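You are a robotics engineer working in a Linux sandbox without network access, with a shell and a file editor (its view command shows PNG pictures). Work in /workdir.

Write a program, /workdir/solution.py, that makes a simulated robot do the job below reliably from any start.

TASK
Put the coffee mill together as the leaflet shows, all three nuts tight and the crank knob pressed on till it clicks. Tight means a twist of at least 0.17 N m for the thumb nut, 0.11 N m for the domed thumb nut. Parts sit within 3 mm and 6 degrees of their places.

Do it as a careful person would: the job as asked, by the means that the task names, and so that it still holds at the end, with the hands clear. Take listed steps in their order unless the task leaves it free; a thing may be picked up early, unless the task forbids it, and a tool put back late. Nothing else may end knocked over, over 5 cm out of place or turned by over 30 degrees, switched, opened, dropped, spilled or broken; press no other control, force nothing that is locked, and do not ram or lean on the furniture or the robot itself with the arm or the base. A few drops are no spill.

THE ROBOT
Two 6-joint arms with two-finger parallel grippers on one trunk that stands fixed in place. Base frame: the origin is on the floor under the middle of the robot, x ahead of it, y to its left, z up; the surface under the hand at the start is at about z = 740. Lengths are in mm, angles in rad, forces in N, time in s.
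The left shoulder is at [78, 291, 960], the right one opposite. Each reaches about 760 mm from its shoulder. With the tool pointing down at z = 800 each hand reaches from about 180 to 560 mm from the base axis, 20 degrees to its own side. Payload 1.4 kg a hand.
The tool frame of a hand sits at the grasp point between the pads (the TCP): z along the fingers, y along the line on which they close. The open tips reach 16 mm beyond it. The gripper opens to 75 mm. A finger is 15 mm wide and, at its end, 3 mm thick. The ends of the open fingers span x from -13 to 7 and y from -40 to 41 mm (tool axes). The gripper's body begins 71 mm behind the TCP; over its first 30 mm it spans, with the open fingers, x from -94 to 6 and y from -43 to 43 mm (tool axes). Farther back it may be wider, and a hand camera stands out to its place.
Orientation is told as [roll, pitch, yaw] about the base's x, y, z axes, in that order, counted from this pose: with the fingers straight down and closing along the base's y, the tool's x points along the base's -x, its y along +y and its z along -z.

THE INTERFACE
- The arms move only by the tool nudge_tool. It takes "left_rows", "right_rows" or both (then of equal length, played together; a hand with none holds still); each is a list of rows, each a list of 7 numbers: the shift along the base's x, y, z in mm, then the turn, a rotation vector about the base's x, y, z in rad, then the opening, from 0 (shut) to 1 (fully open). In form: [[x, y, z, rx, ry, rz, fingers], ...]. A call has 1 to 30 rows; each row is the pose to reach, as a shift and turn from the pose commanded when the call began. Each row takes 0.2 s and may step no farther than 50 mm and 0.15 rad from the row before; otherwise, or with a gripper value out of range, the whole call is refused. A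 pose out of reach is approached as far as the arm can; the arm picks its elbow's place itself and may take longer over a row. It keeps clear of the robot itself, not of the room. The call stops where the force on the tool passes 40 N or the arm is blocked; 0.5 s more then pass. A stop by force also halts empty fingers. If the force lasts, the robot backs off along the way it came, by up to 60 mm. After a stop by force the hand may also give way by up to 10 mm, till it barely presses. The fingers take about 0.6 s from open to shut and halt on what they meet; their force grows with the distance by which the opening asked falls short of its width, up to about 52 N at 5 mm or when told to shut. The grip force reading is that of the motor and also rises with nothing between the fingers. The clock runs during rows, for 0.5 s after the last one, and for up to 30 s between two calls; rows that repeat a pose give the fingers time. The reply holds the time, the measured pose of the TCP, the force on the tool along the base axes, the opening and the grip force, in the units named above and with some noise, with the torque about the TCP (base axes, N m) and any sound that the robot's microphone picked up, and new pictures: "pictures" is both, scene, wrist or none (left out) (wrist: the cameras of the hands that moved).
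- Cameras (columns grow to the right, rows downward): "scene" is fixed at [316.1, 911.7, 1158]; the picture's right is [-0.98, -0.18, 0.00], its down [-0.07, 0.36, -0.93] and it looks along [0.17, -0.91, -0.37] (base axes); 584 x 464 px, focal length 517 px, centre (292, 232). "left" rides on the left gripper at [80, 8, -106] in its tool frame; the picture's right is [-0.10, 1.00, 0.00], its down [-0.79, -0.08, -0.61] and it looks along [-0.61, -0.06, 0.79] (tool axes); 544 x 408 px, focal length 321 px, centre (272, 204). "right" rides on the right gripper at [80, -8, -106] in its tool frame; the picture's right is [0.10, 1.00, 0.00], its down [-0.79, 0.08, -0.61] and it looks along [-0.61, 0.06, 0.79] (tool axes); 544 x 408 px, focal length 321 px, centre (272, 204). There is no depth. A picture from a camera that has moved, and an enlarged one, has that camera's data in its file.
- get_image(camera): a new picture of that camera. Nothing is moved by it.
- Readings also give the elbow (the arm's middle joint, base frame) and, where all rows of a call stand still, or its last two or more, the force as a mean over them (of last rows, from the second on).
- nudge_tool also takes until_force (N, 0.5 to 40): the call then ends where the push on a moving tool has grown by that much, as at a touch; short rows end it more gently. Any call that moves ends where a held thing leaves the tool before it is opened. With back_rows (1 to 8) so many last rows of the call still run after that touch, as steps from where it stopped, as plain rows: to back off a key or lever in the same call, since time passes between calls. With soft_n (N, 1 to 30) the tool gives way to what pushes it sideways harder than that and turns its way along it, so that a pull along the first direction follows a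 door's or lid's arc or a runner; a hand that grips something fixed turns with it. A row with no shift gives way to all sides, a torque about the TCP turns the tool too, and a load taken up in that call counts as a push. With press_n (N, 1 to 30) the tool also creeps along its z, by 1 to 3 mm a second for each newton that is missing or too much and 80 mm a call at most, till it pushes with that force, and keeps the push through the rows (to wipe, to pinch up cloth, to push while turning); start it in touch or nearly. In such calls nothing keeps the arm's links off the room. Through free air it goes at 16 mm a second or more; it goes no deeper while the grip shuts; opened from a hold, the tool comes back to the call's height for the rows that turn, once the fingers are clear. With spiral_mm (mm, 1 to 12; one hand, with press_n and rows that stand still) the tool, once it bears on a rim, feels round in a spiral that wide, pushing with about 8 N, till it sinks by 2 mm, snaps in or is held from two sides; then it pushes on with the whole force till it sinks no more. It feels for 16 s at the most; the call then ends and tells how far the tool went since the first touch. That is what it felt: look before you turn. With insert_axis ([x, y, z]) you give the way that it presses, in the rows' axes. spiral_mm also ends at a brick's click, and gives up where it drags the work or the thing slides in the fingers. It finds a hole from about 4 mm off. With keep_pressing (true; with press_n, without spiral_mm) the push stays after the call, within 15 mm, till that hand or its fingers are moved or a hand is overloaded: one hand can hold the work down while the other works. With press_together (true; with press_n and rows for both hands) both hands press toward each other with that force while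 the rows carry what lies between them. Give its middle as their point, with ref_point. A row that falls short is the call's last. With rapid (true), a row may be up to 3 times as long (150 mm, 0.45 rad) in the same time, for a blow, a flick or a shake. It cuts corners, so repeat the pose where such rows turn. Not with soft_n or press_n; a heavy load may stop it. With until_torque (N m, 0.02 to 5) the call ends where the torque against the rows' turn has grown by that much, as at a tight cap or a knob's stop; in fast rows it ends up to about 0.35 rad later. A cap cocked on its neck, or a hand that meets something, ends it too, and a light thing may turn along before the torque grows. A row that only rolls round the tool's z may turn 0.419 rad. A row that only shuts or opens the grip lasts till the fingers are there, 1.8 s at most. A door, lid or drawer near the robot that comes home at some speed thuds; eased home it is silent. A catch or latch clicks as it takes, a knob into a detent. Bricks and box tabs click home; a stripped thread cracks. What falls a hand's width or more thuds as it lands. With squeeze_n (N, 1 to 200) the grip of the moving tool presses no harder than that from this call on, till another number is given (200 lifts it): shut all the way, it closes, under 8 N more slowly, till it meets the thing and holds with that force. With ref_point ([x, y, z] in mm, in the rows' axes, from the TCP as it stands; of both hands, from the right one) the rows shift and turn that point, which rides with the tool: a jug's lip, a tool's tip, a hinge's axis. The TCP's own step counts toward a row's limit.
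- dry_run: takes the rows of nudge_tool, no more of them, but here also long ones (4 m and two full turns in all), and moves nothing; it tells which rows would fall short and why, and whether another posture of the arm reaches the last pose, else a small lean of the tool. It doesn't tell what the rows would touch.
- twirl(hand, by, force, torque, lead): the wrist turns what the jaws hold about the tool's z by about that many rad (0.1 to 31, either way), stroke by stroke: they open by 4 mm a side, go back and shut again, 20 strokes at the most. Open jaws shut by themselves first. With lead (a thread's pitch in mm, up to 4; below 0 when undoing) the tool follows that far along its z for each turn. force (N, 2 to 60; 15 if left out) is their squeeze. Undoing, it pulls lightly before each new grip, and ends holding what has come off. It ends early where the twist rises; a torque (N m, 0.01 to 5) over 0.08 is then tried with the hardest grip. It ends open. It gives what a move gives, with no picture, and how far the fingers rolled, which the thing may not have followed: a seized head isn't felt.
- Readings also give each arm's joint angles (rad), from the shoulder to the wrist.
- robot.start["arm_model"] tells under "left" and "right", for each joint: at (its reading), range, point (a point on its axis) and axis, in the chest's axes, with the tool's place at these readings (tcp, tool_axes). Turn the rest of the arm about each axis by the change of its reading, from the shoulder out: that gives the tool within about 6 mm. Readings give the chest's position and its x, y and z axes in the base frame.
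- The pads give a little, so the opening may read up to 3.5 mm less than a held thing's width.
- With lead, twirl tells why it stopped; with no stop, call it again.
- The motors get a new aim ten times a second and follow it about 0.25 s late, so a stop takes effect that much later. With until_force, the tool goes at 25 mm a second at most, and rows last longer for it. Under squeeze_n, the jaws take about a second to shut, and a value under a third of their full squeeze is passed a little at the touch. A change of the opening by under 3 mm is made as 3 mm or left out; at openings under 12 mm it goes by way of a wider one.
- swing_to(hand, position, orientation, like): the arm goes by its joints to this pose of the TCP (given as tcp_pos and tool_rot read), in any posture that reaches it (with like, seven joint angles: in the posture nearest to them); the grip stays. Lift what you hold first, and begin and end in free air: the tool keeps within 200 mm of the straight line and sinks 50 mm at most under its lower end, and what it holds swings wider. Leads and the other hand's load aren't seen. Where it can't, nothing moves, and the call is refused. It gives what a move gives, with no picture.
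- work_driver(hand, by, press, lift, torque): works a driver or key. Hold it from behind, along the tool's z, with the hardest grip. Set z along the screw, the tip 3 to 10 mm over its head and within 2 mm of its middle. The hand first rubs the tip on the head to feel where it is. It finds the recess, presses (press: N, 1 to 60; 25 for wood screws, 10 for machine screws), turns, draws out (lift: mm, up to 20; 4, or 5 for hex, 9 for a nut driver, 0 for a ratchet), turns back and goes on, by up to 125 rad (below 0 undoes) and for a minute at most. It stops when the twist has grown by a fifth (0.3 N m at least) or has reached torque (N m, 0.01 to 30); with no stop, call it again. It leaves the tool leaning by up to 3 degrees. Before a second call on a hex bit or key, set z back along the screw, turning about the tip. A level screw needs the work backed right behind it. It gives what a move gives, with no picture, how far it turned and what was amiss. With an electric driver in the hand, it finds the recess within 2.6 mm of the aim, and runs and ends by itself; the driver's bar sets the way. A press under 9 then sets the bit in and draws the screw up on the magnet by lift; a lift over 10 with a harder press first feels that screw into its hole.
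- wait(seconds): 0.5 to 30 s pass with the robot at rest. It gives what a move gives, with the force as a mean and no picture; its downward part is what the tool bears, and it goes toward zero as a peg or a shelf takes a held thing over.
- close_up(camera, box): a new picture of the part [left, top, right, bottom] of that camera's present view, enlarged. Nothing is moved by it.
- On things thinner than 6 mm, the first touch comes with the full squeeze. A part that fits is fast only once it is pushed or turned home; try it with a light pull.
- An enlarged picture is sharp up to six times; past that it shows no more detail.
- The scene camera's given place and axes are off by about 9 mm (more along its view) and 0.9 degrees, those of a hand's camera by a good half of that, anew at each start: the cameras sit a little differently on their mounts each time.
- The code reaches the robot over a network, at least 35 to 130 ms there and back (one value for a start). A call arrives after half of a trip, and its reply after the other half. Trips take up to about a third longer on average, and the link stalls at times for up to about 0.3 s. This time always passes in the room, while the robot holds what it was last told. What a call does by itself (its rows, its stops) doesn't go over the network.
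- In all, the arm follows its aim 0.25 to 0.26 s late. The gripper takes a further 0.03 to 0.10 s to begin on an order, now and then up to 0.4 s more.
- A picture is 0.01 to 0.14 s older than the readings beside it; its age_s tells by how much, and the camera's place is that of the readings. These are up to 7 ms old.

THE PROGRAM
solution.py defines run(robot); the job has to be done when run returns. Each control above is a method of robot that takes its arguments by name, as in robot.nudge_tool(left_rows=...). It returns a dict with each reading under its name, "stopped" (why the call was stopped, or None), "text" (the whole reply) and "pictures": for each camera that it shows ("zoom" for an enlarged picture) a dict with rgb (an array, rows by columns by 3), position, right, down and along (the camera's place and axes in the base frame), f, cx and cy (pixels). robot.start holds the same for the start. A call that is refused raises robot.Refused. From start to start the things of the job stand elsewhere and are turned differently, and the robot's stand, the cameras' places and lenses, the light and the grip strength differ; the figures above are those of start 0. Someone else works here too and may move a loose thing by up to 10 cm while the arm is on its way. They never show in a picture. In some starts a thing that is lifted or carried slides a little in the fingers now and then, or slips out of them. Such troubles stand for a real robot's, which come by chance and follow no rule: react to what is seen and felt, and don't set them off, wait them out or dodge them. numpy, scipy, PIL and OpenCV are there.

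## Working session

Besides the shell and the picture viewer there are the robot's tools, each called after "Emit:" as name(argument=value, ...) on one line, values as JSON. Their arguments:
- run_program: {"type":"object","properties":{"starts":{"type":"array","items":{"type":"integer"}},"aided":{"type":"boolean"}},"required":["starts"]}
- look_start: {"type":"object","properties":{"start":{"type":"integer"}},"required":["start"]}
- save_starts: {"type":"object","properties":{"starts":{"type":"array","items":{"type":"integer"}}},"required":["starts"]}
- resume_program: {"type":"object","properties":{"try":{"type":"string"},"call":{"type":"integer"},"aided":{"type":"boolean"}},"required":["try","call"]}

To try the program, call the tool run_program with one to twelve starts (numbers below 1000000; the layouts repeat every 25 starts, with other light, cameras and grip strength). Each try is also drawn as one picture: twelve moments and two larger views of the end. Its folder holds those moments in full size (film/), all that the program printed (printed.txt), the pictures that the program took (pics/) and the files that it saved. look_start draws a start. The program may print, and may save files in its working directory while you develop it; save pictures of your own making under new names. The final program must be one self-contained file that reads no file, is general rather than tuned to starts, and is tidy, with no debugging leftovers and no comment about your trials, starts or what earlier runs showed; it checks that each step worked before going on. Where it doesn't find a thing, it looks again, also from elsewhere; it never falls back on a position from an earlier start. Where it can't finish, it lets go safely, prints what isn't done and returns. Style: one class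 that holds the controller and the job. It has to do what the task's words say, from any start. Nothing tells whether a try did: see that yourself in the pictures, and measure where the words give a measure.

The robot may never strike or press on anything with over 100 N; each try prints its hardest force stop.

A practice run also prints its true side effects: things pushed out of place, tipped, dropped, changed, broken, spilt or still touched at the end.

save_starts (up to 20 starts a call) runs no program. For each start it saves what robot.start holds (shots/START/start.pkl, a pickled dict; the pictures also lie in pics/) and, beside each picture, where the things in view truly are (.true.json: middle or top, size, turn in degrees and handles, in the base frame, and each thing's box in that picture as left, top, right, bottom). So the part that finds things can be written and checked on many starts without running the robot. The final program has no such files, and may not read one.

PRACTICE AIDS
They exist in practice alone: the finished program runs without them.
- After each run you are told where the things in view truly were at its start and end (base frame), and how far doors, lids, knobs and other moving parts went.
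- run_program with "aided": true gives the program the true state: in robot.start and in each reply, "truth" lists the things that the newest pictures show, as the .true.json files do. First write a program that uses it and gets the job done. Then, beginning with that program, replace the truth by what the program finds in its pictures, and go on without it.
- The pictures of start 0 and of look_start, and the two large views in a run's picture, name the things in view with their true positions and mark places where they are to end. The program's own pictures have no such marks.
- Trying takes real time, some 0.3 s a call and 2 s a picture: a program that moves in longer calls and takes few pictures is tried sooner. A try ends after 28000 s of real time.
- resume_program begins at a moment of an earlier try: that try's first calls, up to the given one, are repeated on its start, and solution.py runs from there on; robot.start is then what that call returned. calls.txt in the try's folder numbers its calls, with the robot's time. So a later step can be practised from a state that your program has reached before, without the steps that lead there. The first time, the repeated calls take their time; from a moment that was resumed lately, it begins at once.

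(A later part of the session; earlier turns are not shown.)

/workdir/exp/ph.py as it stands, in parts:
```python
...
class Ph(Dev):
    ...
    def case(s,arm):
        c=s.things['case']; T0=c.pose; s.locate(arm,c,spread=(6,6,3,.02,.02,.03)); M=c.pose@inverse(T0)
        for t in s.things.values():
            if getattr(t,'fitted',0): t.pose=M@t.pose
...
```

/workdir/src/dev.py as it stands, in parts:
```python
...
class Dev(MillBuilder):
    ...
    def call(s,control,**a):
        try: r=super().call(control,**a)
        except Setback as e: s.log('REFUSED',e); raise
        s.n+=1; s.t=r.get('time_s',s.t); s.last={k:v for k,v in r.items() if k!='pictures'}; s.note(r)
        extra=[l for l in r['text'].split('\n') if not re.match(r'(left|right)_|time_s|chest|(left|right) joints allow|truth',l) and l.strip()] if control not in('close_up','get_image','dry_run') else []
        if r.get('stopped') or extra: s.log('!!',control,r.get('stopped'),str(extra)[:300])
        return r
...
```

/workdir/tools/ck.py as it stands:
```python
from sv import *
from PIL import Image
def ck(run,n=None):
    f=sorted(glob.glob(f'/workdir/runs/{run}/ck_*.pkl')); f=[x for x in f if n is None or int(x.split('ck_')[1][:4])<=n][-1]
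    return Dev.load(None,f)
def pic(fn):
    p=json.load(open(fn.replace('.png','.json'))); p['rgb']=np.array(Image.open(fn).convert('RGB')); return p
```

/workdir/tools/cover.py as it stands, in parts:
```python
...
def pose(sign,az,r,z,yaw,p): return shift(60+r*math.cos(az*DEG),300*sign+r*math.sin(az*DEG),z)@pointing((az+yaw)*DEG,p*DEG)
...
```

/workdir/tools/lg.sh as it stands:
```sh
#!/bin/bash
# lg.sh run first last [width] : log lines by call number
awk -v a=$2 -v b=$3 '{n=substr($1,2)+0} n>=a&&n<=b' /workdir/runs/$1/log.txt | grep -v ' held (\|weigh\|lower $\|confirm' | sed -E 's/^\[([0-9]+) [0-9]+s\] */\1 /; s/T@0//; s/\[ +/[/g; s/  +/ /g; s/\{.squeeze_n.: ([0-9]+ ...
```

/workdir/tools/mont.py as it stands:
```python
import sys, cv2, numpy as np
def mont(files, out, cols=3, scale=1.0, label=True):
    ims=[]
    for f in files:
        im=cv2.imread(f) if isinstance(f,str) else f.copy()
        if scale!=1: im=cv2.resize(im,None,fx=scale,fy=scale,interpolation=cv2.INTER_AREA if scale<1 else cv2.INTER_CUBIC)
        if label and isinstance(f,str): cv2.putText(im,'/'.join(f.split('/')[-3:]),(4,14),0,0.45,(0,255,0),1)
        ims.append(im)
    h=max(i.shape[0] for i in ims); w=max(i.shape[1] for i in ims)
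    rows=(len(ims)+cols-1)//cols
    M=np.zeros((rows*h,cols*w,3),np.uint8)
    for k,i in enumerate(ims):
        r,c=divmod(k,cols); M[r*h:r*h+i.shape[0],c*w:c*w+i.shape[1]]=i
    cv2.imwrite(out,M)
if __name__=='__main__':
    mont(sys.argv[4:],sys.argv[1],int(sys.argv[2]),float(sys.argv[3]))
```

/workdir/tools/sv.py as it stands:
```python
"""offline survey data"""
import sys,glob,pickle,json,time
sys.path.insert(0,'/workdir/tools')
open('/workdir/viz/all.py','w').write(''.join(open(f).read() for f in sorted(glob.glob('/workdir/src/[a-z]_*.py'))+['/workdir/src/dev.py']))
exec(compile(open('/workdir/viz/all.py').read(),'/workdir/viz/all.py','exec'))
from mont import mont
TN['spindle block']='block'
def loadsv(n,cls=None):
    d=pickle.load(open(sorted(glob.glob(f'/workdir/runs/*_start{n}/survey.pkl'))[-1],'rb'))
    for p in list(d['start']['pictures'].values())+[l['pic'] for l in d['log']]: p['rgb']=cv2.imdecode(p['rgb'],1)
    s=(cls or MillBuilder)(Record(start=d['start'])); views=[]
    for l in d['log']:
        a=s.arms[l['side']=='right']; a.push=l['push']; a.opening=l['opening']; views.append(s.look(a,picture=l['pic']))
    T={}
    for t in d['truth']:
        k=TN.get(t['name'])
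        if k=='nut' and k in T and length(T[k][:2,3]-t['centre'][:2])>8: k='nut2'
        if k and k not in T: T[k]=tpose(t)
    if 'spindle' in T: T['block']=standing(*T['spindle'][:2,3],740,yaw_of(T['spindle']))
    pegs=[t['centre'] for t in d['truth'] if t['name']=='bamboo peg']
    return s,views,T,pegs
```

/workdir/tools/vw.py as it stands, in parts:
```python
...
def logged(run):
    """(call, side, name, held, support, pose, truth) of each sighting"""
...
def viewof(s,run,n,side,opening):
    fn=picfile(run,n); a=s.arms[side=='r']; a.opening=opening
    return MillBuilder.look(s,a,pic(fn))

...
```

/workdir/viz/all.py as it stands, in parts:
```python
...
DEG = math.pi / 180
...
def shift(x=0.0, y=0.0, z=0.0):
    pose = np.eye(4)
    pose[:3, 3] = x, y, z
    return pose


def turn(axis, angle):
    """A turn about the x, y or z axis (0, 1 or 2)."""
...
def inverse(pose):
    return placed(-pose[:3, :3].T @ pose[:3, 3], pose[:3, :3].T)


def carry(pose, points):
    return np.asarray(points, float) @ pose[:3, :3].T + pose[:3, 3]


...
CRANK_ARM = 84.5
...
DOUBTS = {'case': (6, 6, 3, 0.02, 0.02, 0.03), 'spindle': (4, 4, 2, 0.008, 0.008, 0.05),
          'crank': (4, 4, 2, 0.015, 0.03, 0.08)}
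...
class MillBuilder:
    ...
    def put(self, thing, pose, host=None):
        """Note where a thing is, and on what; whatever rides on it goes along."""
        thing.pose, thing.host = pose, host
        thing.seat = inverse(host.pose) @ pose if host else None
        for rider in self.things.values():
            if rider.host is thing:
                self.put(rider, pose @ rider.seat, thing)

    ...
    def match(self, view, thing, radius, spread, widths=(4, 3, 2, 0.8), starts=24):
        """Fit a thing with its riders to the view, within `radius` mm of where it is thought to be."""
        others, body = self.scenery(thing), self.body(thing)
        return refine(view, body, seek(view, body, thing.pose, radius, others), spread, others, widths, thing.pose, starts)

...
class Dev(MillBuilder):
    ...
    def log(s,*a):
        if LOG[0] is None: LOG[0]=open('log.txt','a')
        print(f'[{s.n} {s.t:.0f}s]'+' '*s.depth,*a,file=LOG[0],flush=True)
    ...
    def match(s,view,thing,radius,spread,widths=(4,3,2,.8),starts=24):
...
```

```bash
cd /workdir; sed -i "s/r'(left|right)_|time_s|chest|(left|right) joints allow|truth'/r'(left|right)_|time_s|chest|(left|right) joints allow|truth|stops so far'/" src/dev.py; tools/lg.sh 046_start113 24 215 170 | grep -v 'see . \(ring\|wheel\|bush\|nut\|knob\|dome\|lid\)' | head -130
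```

```text
24 find lid 187 (288.0,336.0,740.0 y0.0 t0.0,0.0) (290,334,740 y-3 t0)
24 find hopper 162/162/145 (470.0,384.0,740.0 y-5.1 t0.0,0.0) (472,382,740 y-4 t0)
24 find case 163/125/116 (394.0,190.0,740.0 y-3.4 t0.0,0.0) (395,188,740 y-5 t0)
24 find drawer 150/118 (216.1,123.9,740.0 y30.2 t0.0,0.0) (219,123,740 y31 t0)
24 find ring 171 (440.0,34.0,740.0 y0.0 t0.0,0.0) (439,34,740 y56 t0)
24 find wheel 194 (380.0,-106.0,740.0 y0.0 t0.0,0.0) (380,-105,740 y-116 t0)
24 find rack 115/111 (366.0,-226.0,740.0 y0.0 t0.0,0.0) T@24
24 find block 144/118 (503.9,-134.5,740.0 y-95.6 t0.0,0.0) T@24
24 find knob 136 (202.0,-144.0,740.0 y0.0 t0.0,0.0) (207,-144,740 y-101 t0)
24 find first nut 182/179 (283.9,-4.0,740.0 y0.0 t0.0,0.0) (288,-4,740 y-45 t0)(377,29,740 y-87 t0)
24 find second nut 179 (373.9,32.0,740.0 y0.0 t0.0,0.0) (288,-4,740 y-45 t0)(377,29,740 y-87 t0)
24 find bush 188 (264.0,-46.0,740.0 y0.0 t0.0,0.0) (269,-48,740 y103 t0)
24 find crank 125/110/92 (188.9,415.0,740.0 y-82.9 t0.0,0.0) (200,371,740 y-82 t0)
24 find dome 140 (432.0,-32.0,740.0 y0.0 t0.0,0.0) (434,-34,740 y60 t0)
24 ===== drawer cpu 86
24 put_drawer_in 
24 choose_site -> (392.0,158.0,740.0 y-86.0 t0.0,0.0)
24 choose_dock -> (392.0,158.0,740.0 y-86.0 t0.0,0.0)
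24 pick left case (385,147,838 y-5 p13)
28 see l case 0.79/414 (388.6,190.6,741.5 y-4.8 t0.2,0.3) (395,188,740 y-5 t0)
31 grip l 200 42.2 (384,147,839 y-5 p13)
34 see l case* 0.82/412 (388.0,190.2,784.4 y-4.9 t0.0,0.1) (393,187,781 y-5 t0)
34 set_down (392.0,158.0,740.0 y-86.0 t0.0,0.0)
36 see l case* 0.83/415 (388.8,160.5,780.9 y-86.2 t0.5,-0.8) (392,156,775 y-86 t1)
38 let_go (346,158,840 y-86 p13)
42 see l case 0.84/413 (389.9,158.5,742.0 y-86.1 t0.2,-0.0) (395,155,740 y-86 t0)
42 relay drawer
42 pick right drawer (231,92,790 y32 p13)
47 see r drawer 0.75/759 (213.6,123.1,739.7 y31.9 t-0.1,-0.6) (219,123,740 y31 t0)
50 grip r 200 7.1 (232,92,791 y32 p13)
53 see r drawer* 0.69/848 (235.4,123.4,784.0 y31.5 t0.4,-0.5) (241,122,782 y31 t1)
53 set_down (322.1,-59.9,740.0 y150.0 t0.0,0.0)
55 see r drawer* 0.72/853 (320.9,-62.2,779.2 y149.8 t0.1,-0.3) (326,-62,779 y150 t0)
57 let_go (342,-27,792 y151 p13)
61 see r drawer 0.73/979 (321.3,-59.2,740.6 y150.8 t0.8,0.3) (328,-57,740 y150 t0)
61 SETBACK drawer neither hand can take the drawer to its seat < finish_drawer put_drawer_in fetch
61 put_drawer_in 
61 choose_site -> (389.9,158.5,742.0 y-86.1 t0.0,0.0)
61 choose_dock -> (389.9,158.5,740.0 y-60.0 t0.0,0.0)
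61 pick left case (385,202,840 y4 p13)
66 see l case 0.89/481 (389.0,157.2,741.8 y-85.9 t-0.1,0.3) (395,155,740 y-86 t0)
69 grip l 200 42.2 (384,201,840 y4 p13)
72 see l case* 0.76/465 (384.5,156.5,786.5 y-85.8 t0.7,-0.1) (390,155,781 y-86 t1)
72 set_down (389.9,158.5,740.0 y-60.0 t0.0,0.0)
74 see l case* 0.80/467 (389.9,158.6,780.4 y-59.5 t0.2,-0.2) (395,157,775 y-60 t1)
76 let_go (366,196,841 y31 p13)
80 see l case 0.90/491 (390.1,159.9,741.8 y-59.5 t-0.4,-0.1) (394,157,740 y-60 t0)
80 pick right drawer (338,-26,790 y-29 p12)
83 review drawer 0.39/585 (321.3,-59.2,740.6 y150.8 t0.8,0.3) (305,-77,740 y153 t0)
84 see r drawer 0.31/1283 (313.3,-52.8,740.9 y153.2 t-0.5,-0.4) (305,-77,740 y153 t0)
84 SETBACK drawer the drawer is not where it was < finish_drawer put_drawer_in fetch pick locate
84 search ['drawer']
96 find drawer 162/138 (300.1,-77.9,740.0 y151.0 t0.0,0.0) (305,-77,740 y153 t0)
96 put_drawer_in 
96 choose_site -> (356.0,170.0,740.0 y-118.0 t0.0,0.0)
96 choose_dock -> (390.1,159.9,741.8 y-59.5 t0.0,0.0)
96 pick right drawer (316,-45,790 y-29 p13)
99 see r drawer 0.76/1226 (299.0,-77.8,741.0 y153.1 t-0.2,0.2) (305,-77,740 y153 t0)
102 grip r 200 7.1 (314,-44,791 y-27 p13)
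105 see r drawer* 0.70/922 (299.1,-77.1,786.0 y152.7 t-0.2,0.3) (304,-78,785 y153 t0)
108 see r drawer* 0.77/957 (266.6,87.2,796.5 y-59.8 t-0.4,-0.1) (270,89,794 y-60 t1)
109 see r case 0.84/248 (390.9,159.3,740.7 y-59.7 t-0.2,-0.5) (394,157,740 y-60 t0)
116 see r case 0.71/266 (404.4,172.6,737.5 y-61.7 t-0.3,-1.1) (408,163,740 y-63 t0)
[9.4 9.7 7. ]118 see r drawer* 0.71/951 (277.3,103.1,752.1 y-61.2 t-0.7,-1.5) (281,104,747 y-61 t2)
119 see r case 0.71/216 (404.9,176.6,740.5 y-60.9 t0.1,-1.5) (408,163,740 y-63 t0)
126 see r case 0.50/272 (416.2,183.9,739.5 y-62.1 t-0.2,-0.4) (423,172,740 y-68 t0)
[3.5 12.7 4.2]128 see r drawer* 0.71/936 (287.1,117.8,754.9 y-61.7 t-0.2,-0.8) (291,118,751 y-62 t1)
129 see r case 0.62/199 (421.6,187.4,735.9 y-64.3 t0.3,-0.0) (423,172,740 y-68 t0)
136 see r case 0.47/268 (436.6,195.2,737.4 y-65.9 t0.4,1.0) (442,180,740 y-72 t0)
[2.6 12. 3.6]137 SETBACK drawer the drawer does not go into the case < finish_drawer put_drawer_in
138 grip r 200 7.1 (272,123,804 y115 p12)
138 set_down (299.0,-77.8,741.0 y153.1 t0.0,0.0)
141 see r drawer* 0.74/948 (301.1,-76.5,780.0 y153.4 t-0.1,0.2) (307,-77,777 y153 t0)
143 let_go (316,-43,791 y-27 p13)
147 see r drawer 0.69/1132 (299.8,-76.0,741.4 y153.0 t-0.3,0.4) (305,-76,740 y153 t0)
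147 put_drawer_in 
147 choose_site -> (368.0,170.0,740.0 y-94.0 t0.0,0.0)
147 choose_dock -> (436.6,195.2,737.4 y-65.9 t0.0,0.0)
147 relay drawer
147 pick left drawer (314,-42,791 y-27 p13)
151 see l drawer 0.78/966 (298.7,-73.6,740.4 y152.7 t0.2,0.7) (305,-76,740 y153 t0)
154 grip l 200 7.1 (315,-41,791 y-27 p13)
157 see l drawer* 0.71/821 (296.7,-74.2,784.4 y152.2 t0.4,0.6) (302,-76,782 y152 t0)
157 set_down (262.1,83.9,740.0 y30.0 t0.0,0.0)
160 see l drawer* 0.68/833 (263.6,83.2,780.2 y30.1 t-0.2,0.0) (269,80,778 y30 t1)
162 let_go (281,51,792 y-149 p13)
166 see l drawer 0.69/958 (262.3,81.2,740.8 y30.2 t0.7,-0.3) (268,78,740 y30 t0)
166 pick left drawer (282,50,789 y30 p1)
170 see l drawer 0.74/1153 (259.9,80.7,740.7 y30.4 t0.6,-0.3) (268,78,740 y30 t0)
173 grip l 200 7.1 (278,51,789 y30 p0)
176 see l drawer* 0.67/928 (259.8,81.3,785.1 y30.1 t-0.3,0.1) (267,79,783 y30 t0)
178 see l drawer* 0.69/916 (308.6,137.2,793.6 y-65.0 t-0.6,0.7) (314,133,791 y-66 t1)
179 see l case 0.44/158 (432.9,190.9,739.2 y-66.7 t1.0,0.0) (442,180,740 y-72 t0)
179 SETBACK drawer the case is not where it was < finish_drawer put_drawer_in locate
180 grip l 200 7.1 (275,123,841 y-65 p1)
180 set_down (259.9,80.7,740.7 y30.4 t0.0,0.0)
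182 see l drawer* 0.66/948 (260.7,80.4,781.0 y29.5 t-0.5,1.4) (268,78,778 y29 t1)
184 let_go (278,49,789 y31 p1)
188 see l drawer 0.71/1184 (258.7,81.0,741.6 y30.7 t0.4,-0.1) (266,79,740 y31 t0)
188 search ['case']
198 find case 153/131/123 (438.0,182.0,740.0 y-73.4 t0.0,0.0) (442,180,740 y-72 t0)
198 put_drawer_in 
198 choose_site -> (380.0,170.0,740.0 y-134.0 t0.0,0.0)
198 choose_dock -> (438.0,182.0,740.0 y-73.4 t0.0,0.0)
198 pick left drawer (279,50,790 y31 p0)
201 see l drawer 0.76/1132 (258.8,81.7,740.4 y30.8 t0.4,-0.4) (266,79,740 y31 t0)
204 grip l 200 7.1 (279,51,790 y31 p0)
207 see l drawer* 0.66/944 (258.6,82.0,784.1 y30.7 t0.1,-0.1) (265,79,782 y31 t0)
209 see l drawer* 0.70/920 (303.5,139.2,794.2 y-73.0 t-0.5,0.1) (309,135,792 y-74 t0)
210 see l case 0.77/184 (437.0,184.8,741.9 y-71.9 t0.6,-0.0) (442,180,740 y-72 t0)
```

```bash
cd /workdir; python tools/mont.py viz/m.png 3 0.9 runs/046_start113/v0108* runs/046_start113/v0109* runs/046_start113/v0116* runs/046_start113/v0119* runs/046_start113/v0126* runs/046_start113/v0179*; for d in runs/04[5-6]_start*; do awk -v d=$d '/===== drawer/{f=1} /===== case/{f=0} f&&/ at \[/{sub(/.* at /,""); s=s $0} f&&/pick .* drawer/{p=$0} END{sub(/.*pick/,"",p); print d,p,s}' $d/log.txt | cut -c6-200; done
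```

```text
045_start100  left drawer (324,25,790 y-90 p0) [-2.  16.  -2.2][-0.8 44.1  0.9]
045_start101  right drawer (372,34,790 y0 p13) [ 1.9 43.8  1.6]
045_start102  left drawer (314,34,790 y4 p13) [ 1.  47.4  0.5]
045_start103  left drawer (289,207,790 y-102 p13) [ 0.8 41.9  0.6]
045_start104  left drawer (247,30,790 y-14 p13) [-0.8 43.1 -0.7]
045_start105  left drawer (397,188,790 y23 p13) [-1.1 40.3 -0.5]
045_start106  left drawer (281,34,790 y0 p13) [ 0.8 42.7  0.1]
045_start107  left drawer (304,18,790 y4 p13) [ 1.2 41.2  0.8]
046_start108  right drawer (285,122,790 y36 p13) [-2.2 39.   0.9]
046_start109  left drawer (334,104,790 y4 p13) [ 0.6 45.   0.6]
046_start110  right drawer (377,115,790 y-5 p13) [-1.4 42.4  1.2]
046_start111  left drawer (260,40,790 y-2 p13) [-0.  37.9  1.5]
046_start112  left drawer (294,32,792 y-150 p13) [ 1.1 39.2 -0.8]
046_start113  left drawer (279,50,790 y31 p0) [9.4 9.7 7. ][ 3.5 12.7  4.2][ 2.6 12.   3.6][ 1.  44.4  0.6]
046_start114  right drawer (253,75,790 y8 p13) [-1.9 44.2 -1.6]
046_start115  left drawer (403,42,788 y-99 p0) [ 0.1 46.8 -1.2]
046_start116  left drawer (313,-58,791 y-90 p13) [-1.6 16.6 -1.3][-1.9 42.4  1.9]
046_start117  left drawer (304,-34,790 y24 p13) [ 1.3 43.6  0.4]
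046_start118  left drawer (315,-29,790 y-6 p13) [ 0.  41.6  0.5]
046_start119  left drawer (310,80,791 y45 p13) [ 1.  43.5  1.4]
```

View /workdir/viz/m.png

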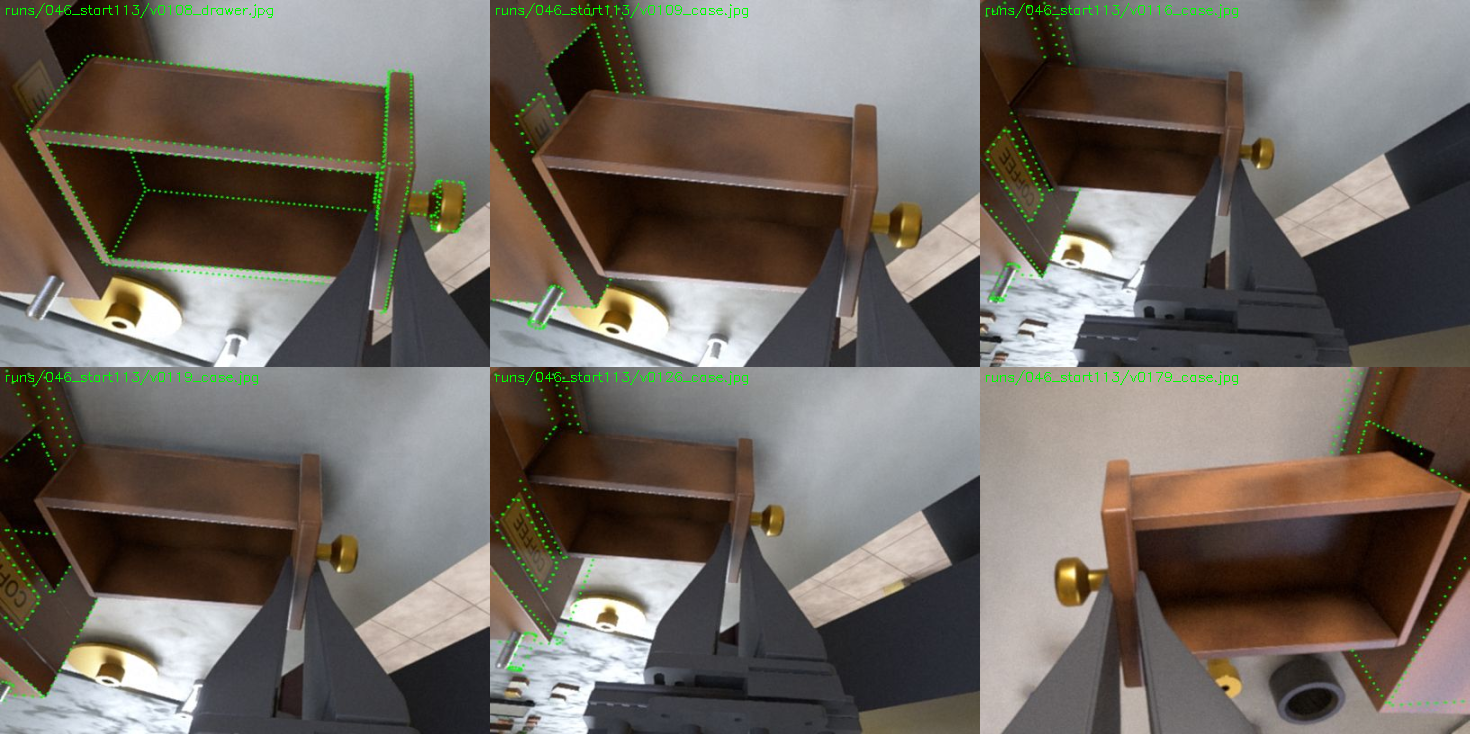

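```bash
cd /workdir; grep -H 'SETBACK' runs/04[4-6]_start*/log.txt | grep -v 'right hand): the held thing left.*tighten\|crank does not show' | sed 's/runs.//; s/.log.txt//; s/; the commanded pose is now the measured one//; s/ < .*//' | awk '{k=$1; $1="";$2=""; print substr(k,1,12),$0}' | uniq -c | cut -c1-130 | head -70
```

```text
      1 045_start100   SETBACK drawer stopped in row 7 (left hand): the held thing left the tool
      1 045_start100   SETBACK drawer stopped in row 6 (left hand): the held thing left the tool
      1 045_start100   SETBACK drawer something has been moved
      1 045_start100   SETBACK case the bush is not where it was
      8 045_start100   SETBACK second nut there is no free spot for the second nut
      2 045_start101   SETBACK drawer the drawer does not shut
      1 045_start101   SETBACK hopper the hopper lies the other way round
      5 045_start101   SETBACK hopper the hopper does not go on
      2 045_start101   SETBACK hopper the hopper lies the other way round
      8 045_start102   SETBACK case the drawer does not shut
      8 045_start103   SETBACK second nut there is no free spot for the second nut
      1 045_start104   SETBACK drawer something has been moved
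      1 045_start104   SETBACK crank the left hand cannot reach its goal
      1 045_start104   SETBACK knob the knob does not go on
      1 045_start106   SETBACK lid something has been moved
      1 045_start106   SETBACK knob the knob does not go on
      6 045_start106   SETBACK knob the right hand cannot reach its goal
      1 045_start106   SETBACK knob the right arm fell short
      1 045_start107   SETBACK case something has been moved
      1 045_start107   SETBACK second nut the second nut does not go on
      1 045_start107   SETBACK wheel stopped in row 7 (left hand): the held thing left the tool
      1 046_start108   SETBACK spindle the spindle does not go on
      2 046_start109   SETBACK spindle the spindle does not go on
      1 046_start109   SETBACK second nut something has been moved
      1 046_start110   SETBACK crank the left arm fell short
      1 046_start113   SETBACK drawer neither hand can take the drawer to its seat
      1 046_start113   SETBACK drawer the drawer is not where it was
      1 046_start113   SETBACK drawer the drawer does not go into the case
      1 046_start113   SETBACK drawer the case is not where it was
      2 046_start114   SETBACK crank no clear way for the left hand
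      1 046_start115   SETBACK spindle the spindle does not show in the hand as it should
      1 046_start116   SETBACK case stopped in row 1 (left hand): the force on the tool passed its limit at 40 N (the readings are
      1 046_start118   SETBACK washer the right arm fell short
```

```bash
cd /workdir; for s in 108 109 110 111 112 114 116 117 118 119; do tail -1 runs/046_start$s/log.txt | grep -o '\(case\|spindle\|lid\|bush\|wheel\|crank\|washer\|dome\|knob\)T@[0-9]*([^)]*)' | sed 's/T@[0-9]*//' | awk '{printf "%s ", $0} END{print ""}' | sed 's/ y/ /g' ; done; ls runs/046_start109/pics | tail -4
```

```text
case(362,122,740 -110 t0) spindle(361,121,800 -20 t1) lid(362,121,864 168 t0) wheel(361,120,894 32 t5) crank(346,81,896 -110 t5) washer(360,120,914 151 t4) dome(361,120,917 -57 t1) knob(331,39,902 152 t5) bush(361,121,886 33 t2) 
case(373,113,740 -93 t0) spindle(373,112,800 -2 t1) lid(373,112,864 -141 t0) bush(373,112,886 171 t3) wheel(373,112,894 -83 t6) crank(371,70,895 -92 t6) washer(373,110,914 -168 t3) dome(373,111,918 -77 t1) knob(369,25,900 154 t6) 
case(349,144,740 -117 t0) spindle(348,143,800 -29 t2) lid(348,143,864 -25 t0) bush(348,143,886 147 t2) wheel(348,142,894 -92 t5) crank(329,104,896 -116 t5) washer(347,141,913 109 t5) dome(347,141,917 48 t2) knob(310,64,902 57 t5) 
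case(343,114,740 -118 t0) spindle(343,113,800 -32 t1) lid(343,113,864 -157 t0) wheel(343,113,894 -179 t5) crank(323,76,897 -119 t5) washer(342,112,914 136 t3) dome(343,112,918 43 t1) knob(301,37,902 31 t5) bush(343,113,886 -37 t3) 
case(373,139,740 -101 t0) spindle(373,139,800 -103 t1) lid(373,139,864 51 t0) bush(373,138,886 -70 t3) wheel(373,138,894 116 t5) crank(366,97,896 -100 t5) washer(374,137,914 155 t3) dome(373,137,918 -13 t1) knob(358,53,902 -90 t5) 
case(339,43,740 -126 t0) spindle(339,44,800 -38 t0) lid(339,44,864 -81 t0) bush(339,44,886 -121 t2) wheel(339,44,894 0 t4) crank(315,9,898 -125 t4) washer(338,43,914 99 t3) dome(339,43,918 44 t0) knob(290,-27,903 -10 t4) 
case(375,92,740 -94 t0) spindle(375,91,800 -95 t2) lid(375,91,864 -123 t0) bush(375,91,886 163 t2) wheel(375,90,894 -148 t5) crank(373,48,895 -93 t5) washer(375,89,914 -16 t4) dome(375,89,917 -52 t2) knob(370,3,900 152 t5) 
case(355,107,740 -118 t0) spindle(355,107,800 -31 t1) lid(355,107,864 88 t0) bush(355,106,886 -45 t3) wheel(355,106,894 76 t5) crank(335,69,896 -118 t5) washer(354,105,914 -108 t4) dome(355,105,917 -44 t1) knob(314,30,902 48 t5) 
case(336,72,740 -126 t0) spindle(335,72,800 -31 t1) lid(335,72,864 42 t0) bush(335,72,886 -108 t2) wheel(335,72,894 22 t4) crank(311,37,898 -124 t4) washer(334,71,914 -156 t3) dome(335,72,918 117 t1) knob(286,1,903 178 t4) 
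case(339,110,740 -117 t0) spindle(340,110,800 -27 t1) lid(340,110,864 -96 t0) bush(340,110,886 -38 t2) wheel(339,110,894 -158 t4) crank(320,72,897 -117 t4) washer(339,109,914 152 t3) dome(339,109,918 -101 t1) knob(300,32,902 28 t4) 
940_zoom.json
940_zoom.png
941_zoom.json
941_zoom.png
```

```bash
cd /workdir; f=$(ls shots/*/pics/*.true.json | head -1); head -c 700 $f; echo; awk '/press_knob/{f=1} f' runs/046_start109/log.txt | grep -v 'see . case\|see . spindle' | cut -c1-170 | head -30; awk '/press_knob/{f=1} f' runs/046_start114/log.txt | grep -v 'see . case\|see . spindle' | cut -c1-170 | head -16; cat runs/046_start109/printed.txt | tail -5
```

```text
{"time_s": 0.0, "things": [{"name": "coffee mill case", "centre": [565.0, 148.0, 794.0], "size": [146.0, 146.0, 108.0], "yaw": -173.0, "tilt": 0, "foot_top_z": [740.0, 848.0], "box": [219, 200, 328, 318]}, {"name": "mill drawer", "centre": [289.0, 30.0, 763.0], "size": [70.0, 124.0, 46.0], "yaw": 0.0, "tilt": 0, "foot_top_z": [740.0, 786.0], "box": [92, 38, 213, 117]}, {"name": "grinding ring", "centre": [458.0, 10.0, 752.0], "size": [44.0, 44.0, 24.0], "yaw": 143.0, "tilt": 0, "foot_top_z": [740.0, 764.0], "box": [157, 182, 178, 207]}, {"name": "spindle", "centre": [569.0, -71.0, 813.0], "size": [27.0, 27.0, 130.0], "yaw": -82.0, "tilt": 0, "foot_top_z": [748.0, 878.0]}, {"name": "hopper", 
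[976 1871s] press_knob 
[980 1881s]  scan l crank ('(371.0,116.8,907.5 y-90.1 t2.0,-4.0)', array([ -1. ,   0.2, 105.2])) T@0(373,70,896 y-90 t5)
[982 1892s]  take_crank 
[986 1898s]   scan r crank ('(367.5,106.8,906.2 y-90.2 t-0.0,-4.6)', array([  5.8,  -1.4, 104.3])) T@0(373,70,896 y-90 t5)
[989 1913s]  grip r {'squeeze_n': 15} 40.6 (369,10,923 y4 p84)
[990 1914s]  !! nudge_tool None ['heard: snap']
[990 1914s]  grip r {'squeeze_n': 25} 39.4 (369,10,923 y3 p84)
[1003 1937s]  scan l crank ('(369.7,117.3,904.6 y-91.6 t1.7,-4.9)', array([ -0.8,  -0.7, 104.8])) T@0(371,70,895 y-92 t6)
[1003 1937s] tidy_up 
[1005 1949s] END cpu 345
[1006 1949s] caseT@0(373,113,740 y-93 t0) drawerT@0(341,114,750 y-93 t0) ringT@0(372,113,818 y-161 t0) spindleT@0(373,112,800 y-2 t1) hopperT@0(372,113,830 y-93 t0) lidT@
[866 1602s] press_knob 
[870 1611s]  scan l crank ('(335.3,52.1,907.4 y-130.6 t-3.7,-3.0)', array([ -1.7,  -0.3, 106.3])) T@0(311,13,896 y-131 t5)
[872 1624s]  take_crank 
[876 1629s]   scan r crank ('(336.7,46.2,898.6 y-130.8 t-2.2,-1.1)', array([  2.7,   0.1, 101.8])) T@0(311,13,896 y-131 t5)
[879 1644s]  grip r {'squeeze_n': 15} 40.8 (282,-29,918 y-5 p84)
[880 1645s]  !! nudge_tool None ['heard: snap']
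[880 1645s]  grip r {'squeeze_n': 25} 39.8 (282,-29,917 y-7 p84)
[892 1664s]  scan l crank ('(336.9,53.1,906.9 y-123.7 t-2.6,-3.3)', array([ -1. ,   0.2, 105.4])) T@0(315,9,898 y-125 t4)
[892 1664s] tidy_up 
[893 1673s] END cpu 317
[894 1673s] caseT@0(339,43,740 y-126 t0) drawerT@0(314,63,750 y-126 t0) ringT@0(339,43,818 y-18 t0) spindleT@0(339,44,800 y-38 t0) hopperT@0(338,43,830 y54 t0) lidT@0(339
spindle: the spindle does not go on
spindle: the spindle does not go on
second nut: something has been moved
The coffee mill is put together.
```

```bash
cd /workdir; cat tools/vw.py tools/t31.py tools/ed.py; ls runs/046_start109/*.pkl
```

```text
from ck import *
def logged(run):
    """(call, side, name, held, support, pose, truth) of each sighting"""
    out=[]
    for l in open(f'/workdir/runs/{run}/log.txt'):
        m=re.match(r'\[(\d+) \d+s\] *see (\w) ([a-z ]+?)(\*?) ([\d.]+)/\d+ d \[.*?\] \(([-\d.]+),([-\d.]+),([-\d.]+) y([-\d.]+) t([-\d.]+),([-\d.]+)\) T@(\d+)(.*)',l)
        if m:
            x,y,z,yaw,a,b=map(float,m.groups()[5:11]); T=[tuple(map(float,t)) for t in re.findall(r'\(([-\d]+),([-\d]+),([-\d]+) y([-\d]+) t(\d+)\)',m[13])]
            out.append(Record(n=int(m[1]),side=m[2],name=m[3],held=bool(m[4]),support=float(m[5]),pose=displaced(standing(x,y,z,yaw*DEG),np.array([0,0,0,-b*DEG,a*DEG,0])),truth=min(T,key=lambda t:math.hypot(t[0]-x,t[1]-y)) if T and m[12]=='0' else None))
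    return out
def viewof(s,run,n,side,opening):
    fn=picfile(run,n); a=s.arms[side=='r']; a.opening=opening
    return MillBuilder.look(s,a,pic(fn))

@functools.lru_cache(None)
def picmap(run):
    F=sorted([f for f in glob.glob(f'/workdir/runs/{run}/pics/*.png') if '/000_' not in f],key=lambda f:int(f.split('/')[-1].split('_')[0]))
    C=[int(l.split()[0]) for l in open(f'/workdir/runs/{run}/calls.txt') if 'close_up' in l or 'get_image' in l]
    assert len(F)==len(C),(len(F),len(C)); return dict(zip(C,F))
def picfile(run,n): return picmap(run)[n]
from vw import *
for n in range(100,108):
    run=f'045_start{n}'; L=[l for l in logged(run) if l.name=='crank' and l.truth and not l.held and l.pose[2,3]<760]; out=[]
    for l in L:
        s=ck(run,l.n); v=viewof(s,run,l.n,l.side,38); t=s.things['crank']; r=[]
        for o in look_alikes('crank',l.pose):
            t.pose=o; f=MillBuilder.match(s,v,t,4,DOUBTS['crank']); r.append(f'{f.support:.2f}/{f.count}')
        out.append('('+' '.join(r)+')')
    print(n,*out)
def sub(fn,a,b,c=1):
    fn='/workdir/src/'+fn; s=open(fn).read(); assert a in s,(fn,a); open(fn,'w').write(s.replace(a,b,c))
def span(fn,a,b,new):
    fn='/workdir/src/'+fn; s=open(fn).read(); i=s.index(a); j=s.index(b,i) if b else len(s); open(fn,'w').write(s[:i]+new+s[j:])
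runs/046_start109/ck_0024_drawer.pkl
runs/046_start109/ck_0067_case.pkl
runs/046_start109/ck_0088_ring.pkl
runs/046_start109/ck_0114_spindle.pkl
runs/046_start109/ck_0380_hopper.pkl
runs/046_start109/ck_0423_firstnut.pkl
runs/046_start109/ck_0508_secondnut.pkl
runs/046_start109/ck_0685_lid.pkl
runs/046_start109/ck_0715_bush.pkl
runs/046_start109/ck_0741_wheel.pkl
runs/046_start109/ck_0765_crank.pkl
runs/046_start109/ck_0796_washer.pkl
runs/046_start109/ck_0825_dome.pkl
runs/046_start109/ck_0945_knob.pkl
runs/046_start109/survey.pkl
```

```bash
cd /workdir/tools; cat ck.py | head -30; cat > t32.py <<'E'
from vw import *
for n in (108,109,110,111,112,114,116,117,118,119):
    run=f'046_start{n}'; L=logged(run); txt=open(f'/workdir/runs/{run}/log.txt').read().split('\n')
    k=[int(re.match(r'\[(\d+)',l)[1]) for l in txt if 'press_knob' in l][0]
    C=[l for l in L if l.name=='case' and l.side=='l' and l.n>k]
    last=[l for l in txt if 'caseT@' in l][-1]
    T={m[0]:np.array(m[1:],float) for m in re.findall(r'(\w+)T@\d+\((-?\d+),(-?\d+),(\d+) y(-?\d+) t(\d+)\)',last)}
    out=[]
    for c in (C[0],C[-1]):
        s=ck(run,c.n); case=s.things['case']; knob=s.things['knob']; crank=s.things['crank']
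        for a in s.arms: a.held=None
        s.put(knob,crank.pose@shift(CRANK_ARM,0,6),crank); s.put(case,c.pose)
        v=viewof(s,run,c.n,'l',70); f=MillBuilder.match(s,v,case,3,DOUBTS['case']); s.put(case,f.pose)
        dome=s.things['dome']; dome.pose=case.pose@shift(z=177.5)
        r=[]
        for m in (0,1):
            v=viewof(s,run,c.n+m,'l',70); g=MillBuilder.match(s,v,dome,4,(3,3,.5,.01,.01,.01)); o=(inverse(case.pose)@g.pose)[:3,3]
            r.append(f'{g.support:.2f} {o}')
        eye=carry(inverse(case.pose),v.camera[:3,3])
        out.append(' '.join(r))
    d=turn(2,-T['case'][3]*DEG)[:2,:2]@(T['dome'][:2]-T['case'][:2])
    print(n,' | '.join(out),'eye',eye.round(),'true',d,'t',T['spindle'][4],T['crank'][4],T['knob'][2])
E
OMP_NUM_THREADS=1 python t32.py
```

```text
from sv import *
from PIL import Image
def ck(run,n=None):
    f=sorted(glob.glob(f'/workdir/runs/{run}/ck_*.pkl')); f=[x for x in f if n is None or int(x.split('ck_')[1][:4])<=n][-1]
    return Dev.load(None,f)
def pic(fn):
    p=json.load(open(fn.replace('.png','.json'))); p['rgb']=np.array(Image.open(fn).convert('RGB')); return p
108 0.85 [  0.1  -0.  177.5] 0.82 [  0.3  -0.  177.4] | 0.80 [  0.    0.  177.5] 0.87 [  0.1   0.1 177.3] eye [-82. -31. 312.] true [ 2.2 -0.3] t 1.0 5.0 902.0
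109 0.83 [  1.  -0. 178.] 0.86 [  0.9   0.  178. ] | 0.92 [ -0.1  -0.  177.7] 0.92 [ -0.2   0.  177.8] eye [-97.   6. 311.] true [2.  0.1] t 1.0 6.0 900.0
110 0.79 [ -0.1  -0.  177.8] 0.82 [ -0.1  -0.1 177.8] | 0.73 [ -0.1  -0.2 177.7] 0.71 [ -0.1  -0.  177.7] eye [-73. -70. 309.] true [ 3.6 -0.4] t 2.0 5.0 902.0
111 0.85 [ -0.    0.5 177.5] 0.84 [  0.1   0.5 177.5] | 0.89 [ -0.2  -0.  177.8] 0.90 [ -0.3  -0.  177.9] eye [-89. -31. 313.] true [1.8 0.9] t 1.0 5.0 902.0
112 0.87 [ -0.   -0.  177.6] 0.89 [ -0.    0.1 177.6] | 0.87 [  1.5   0.8 177.4] 0.88 [  1.6   0.8 177.3] eye [-77. -34. 313.] true [2.  0.4] t 1.0 5.0 902.0
114 0.93 [ -0.2   0.  178. ] 0.94 [ -0.2  -0.  178.1] | 0.94 [ -0.1  -0.  177.7] 0.91 [ -0.    0.1 177.6] eye [-91. -35. 311.] true [0. 0.] t 0.0 4.0 903.0
116 0.87 [  0.    0.  177.4] 0.87 [  0.1  -0.1 177.4] | 0.66 [ -0.5  -0.2 177.9] 0.76 [ -0.7  -0.1 178.1] eye [-95.  10. 312.] true [3.  0.2] t 2.0 5.0 900.0
117 0.80 [  0.   -0.1 177.6] 0.85 [ -0.    0.  177.6] | 0.89 [  0.   -0.  177.6] 0.86 [  0.   -0.  177.6] eye [-87. -36. 309.] true [1.8 0.9] t 1.0 5.0 902.0
118 0.94 [  0.    0.  177.5] 0.94 [  0.1   0.  177.5] | 0.80 [  1.1   0.2 178. ] 0.80 [  1.1   0.2 178. ] eye [-88. -36. 309.] true [ 0.6 -0.8] t 1.0 4.0 903.0
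119 0.95 [ -0.1  -0.  177.7] 0.93 [ -0.1  -0.1 177.8] | 0.90 [ -0.1  -0.1 177.7] 0.95 [ -0.   -0.1 177.8] eye [-81. -34. 307.] true [0.9 0.5] t 1.0 4.0 902.0
```

```bash
cd /workdir/tools; python - <<'E'
s=open('t32.py').read()
s=s.replace("f=MillBuilder.match(s,v,case,3,DOUBTS['case']); s.put(case,f.pose)","sp=s.things['spindle']; sp.host=None; f=MillBuilder.match(s,v,case,3,DOUBTS['case']); sp.host=case; s.put(case,f.pose)")
s=s.replace("r=[]","r=[f'{f.support:.2f}/{f.count}']").replace("for m in (0,1)","for m in (1,)")
open('t33.py','w').write(s)
E
OMP_NUM_THREADS=1 python t33.py
```

```text
108 0.71/224 0.78 [  1.6  -1.  177.4] | 0.70/256 0.80 [  0.3  -2.5 177.4] eye [-82. -37. 312.] true [ 2.2 -0.3] t 1.0 5.0 902.0
109 0.74/260 0.82 [  2.1   0.2 178.2] | 0.72/264 0.81 [  2.6  -0.  178.2] eye [-93.   6. 315.] true [2.  0.1] t 1.0 6.0 900.0
110 0.68/174 0.83 [  1.4   0.2 177.7] | 0.53/139 0.67 [  1.7  -0.4 177.4] eye [-65. -72. 309.] true [ 3.6 -0.4] t 2.0 5.0 902.0
111 0.57/233 0.86 [ -3.3  -0.7 177.3] | 0.64/284 0.81 [  1.9   2.9 178. ] eye [-85. -24. 316.] true [1.8 0.9] t 1.0 5.0 902.0
112 0.76/254 0.92 [ -0.9  -0.7 177.9] | 0.64/258 0.79 [  2.3   3.2 177.8] eye [-78. -29. 317.] true [2.  0.4] t 1.0 5.0 902.0
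114 0.69/268 0.71 [  0.   -1.6 177.8] | 0.67/263 0.75 [  1.1  -0.2 177.5] eye [-91. -37. 314.] true [0. 0.] t 0.0 4.0 903.0
116 0.80/255 0.68 [  4.4   0.8 177.9] | 0.70/262 0.86 [  1.1  -0.2 178. ] eye [-94.   9. 310.] true [3.  0.2] t 2.0 5.0 900.0
117 0.61/191 0.82 [ -4.   -0.3 177.4] | 0.54/297 0.88 [ -4.5  -0.8 177.6] eye [-95. -37. 306.] true [1.8 0.9] t 1.0 5.0 902.0
118 0.70/223 0.78 [ -6.5  -1.  178. ] | 0.61/282 0.88 [ -0.5  -0.4 177.9] eye [-90. -37. 307.] true [ 0.6 -0.8] t 1.0 4.0 903.0
119 0.73/240 0.93 [  0.8  -1.  177.7] | 0.70/250 0.94 [  1.2  -2.4 177.6] eye [-79. -41. 306.] true [0.9 0.5] t 1.0 4.0 902.0
```

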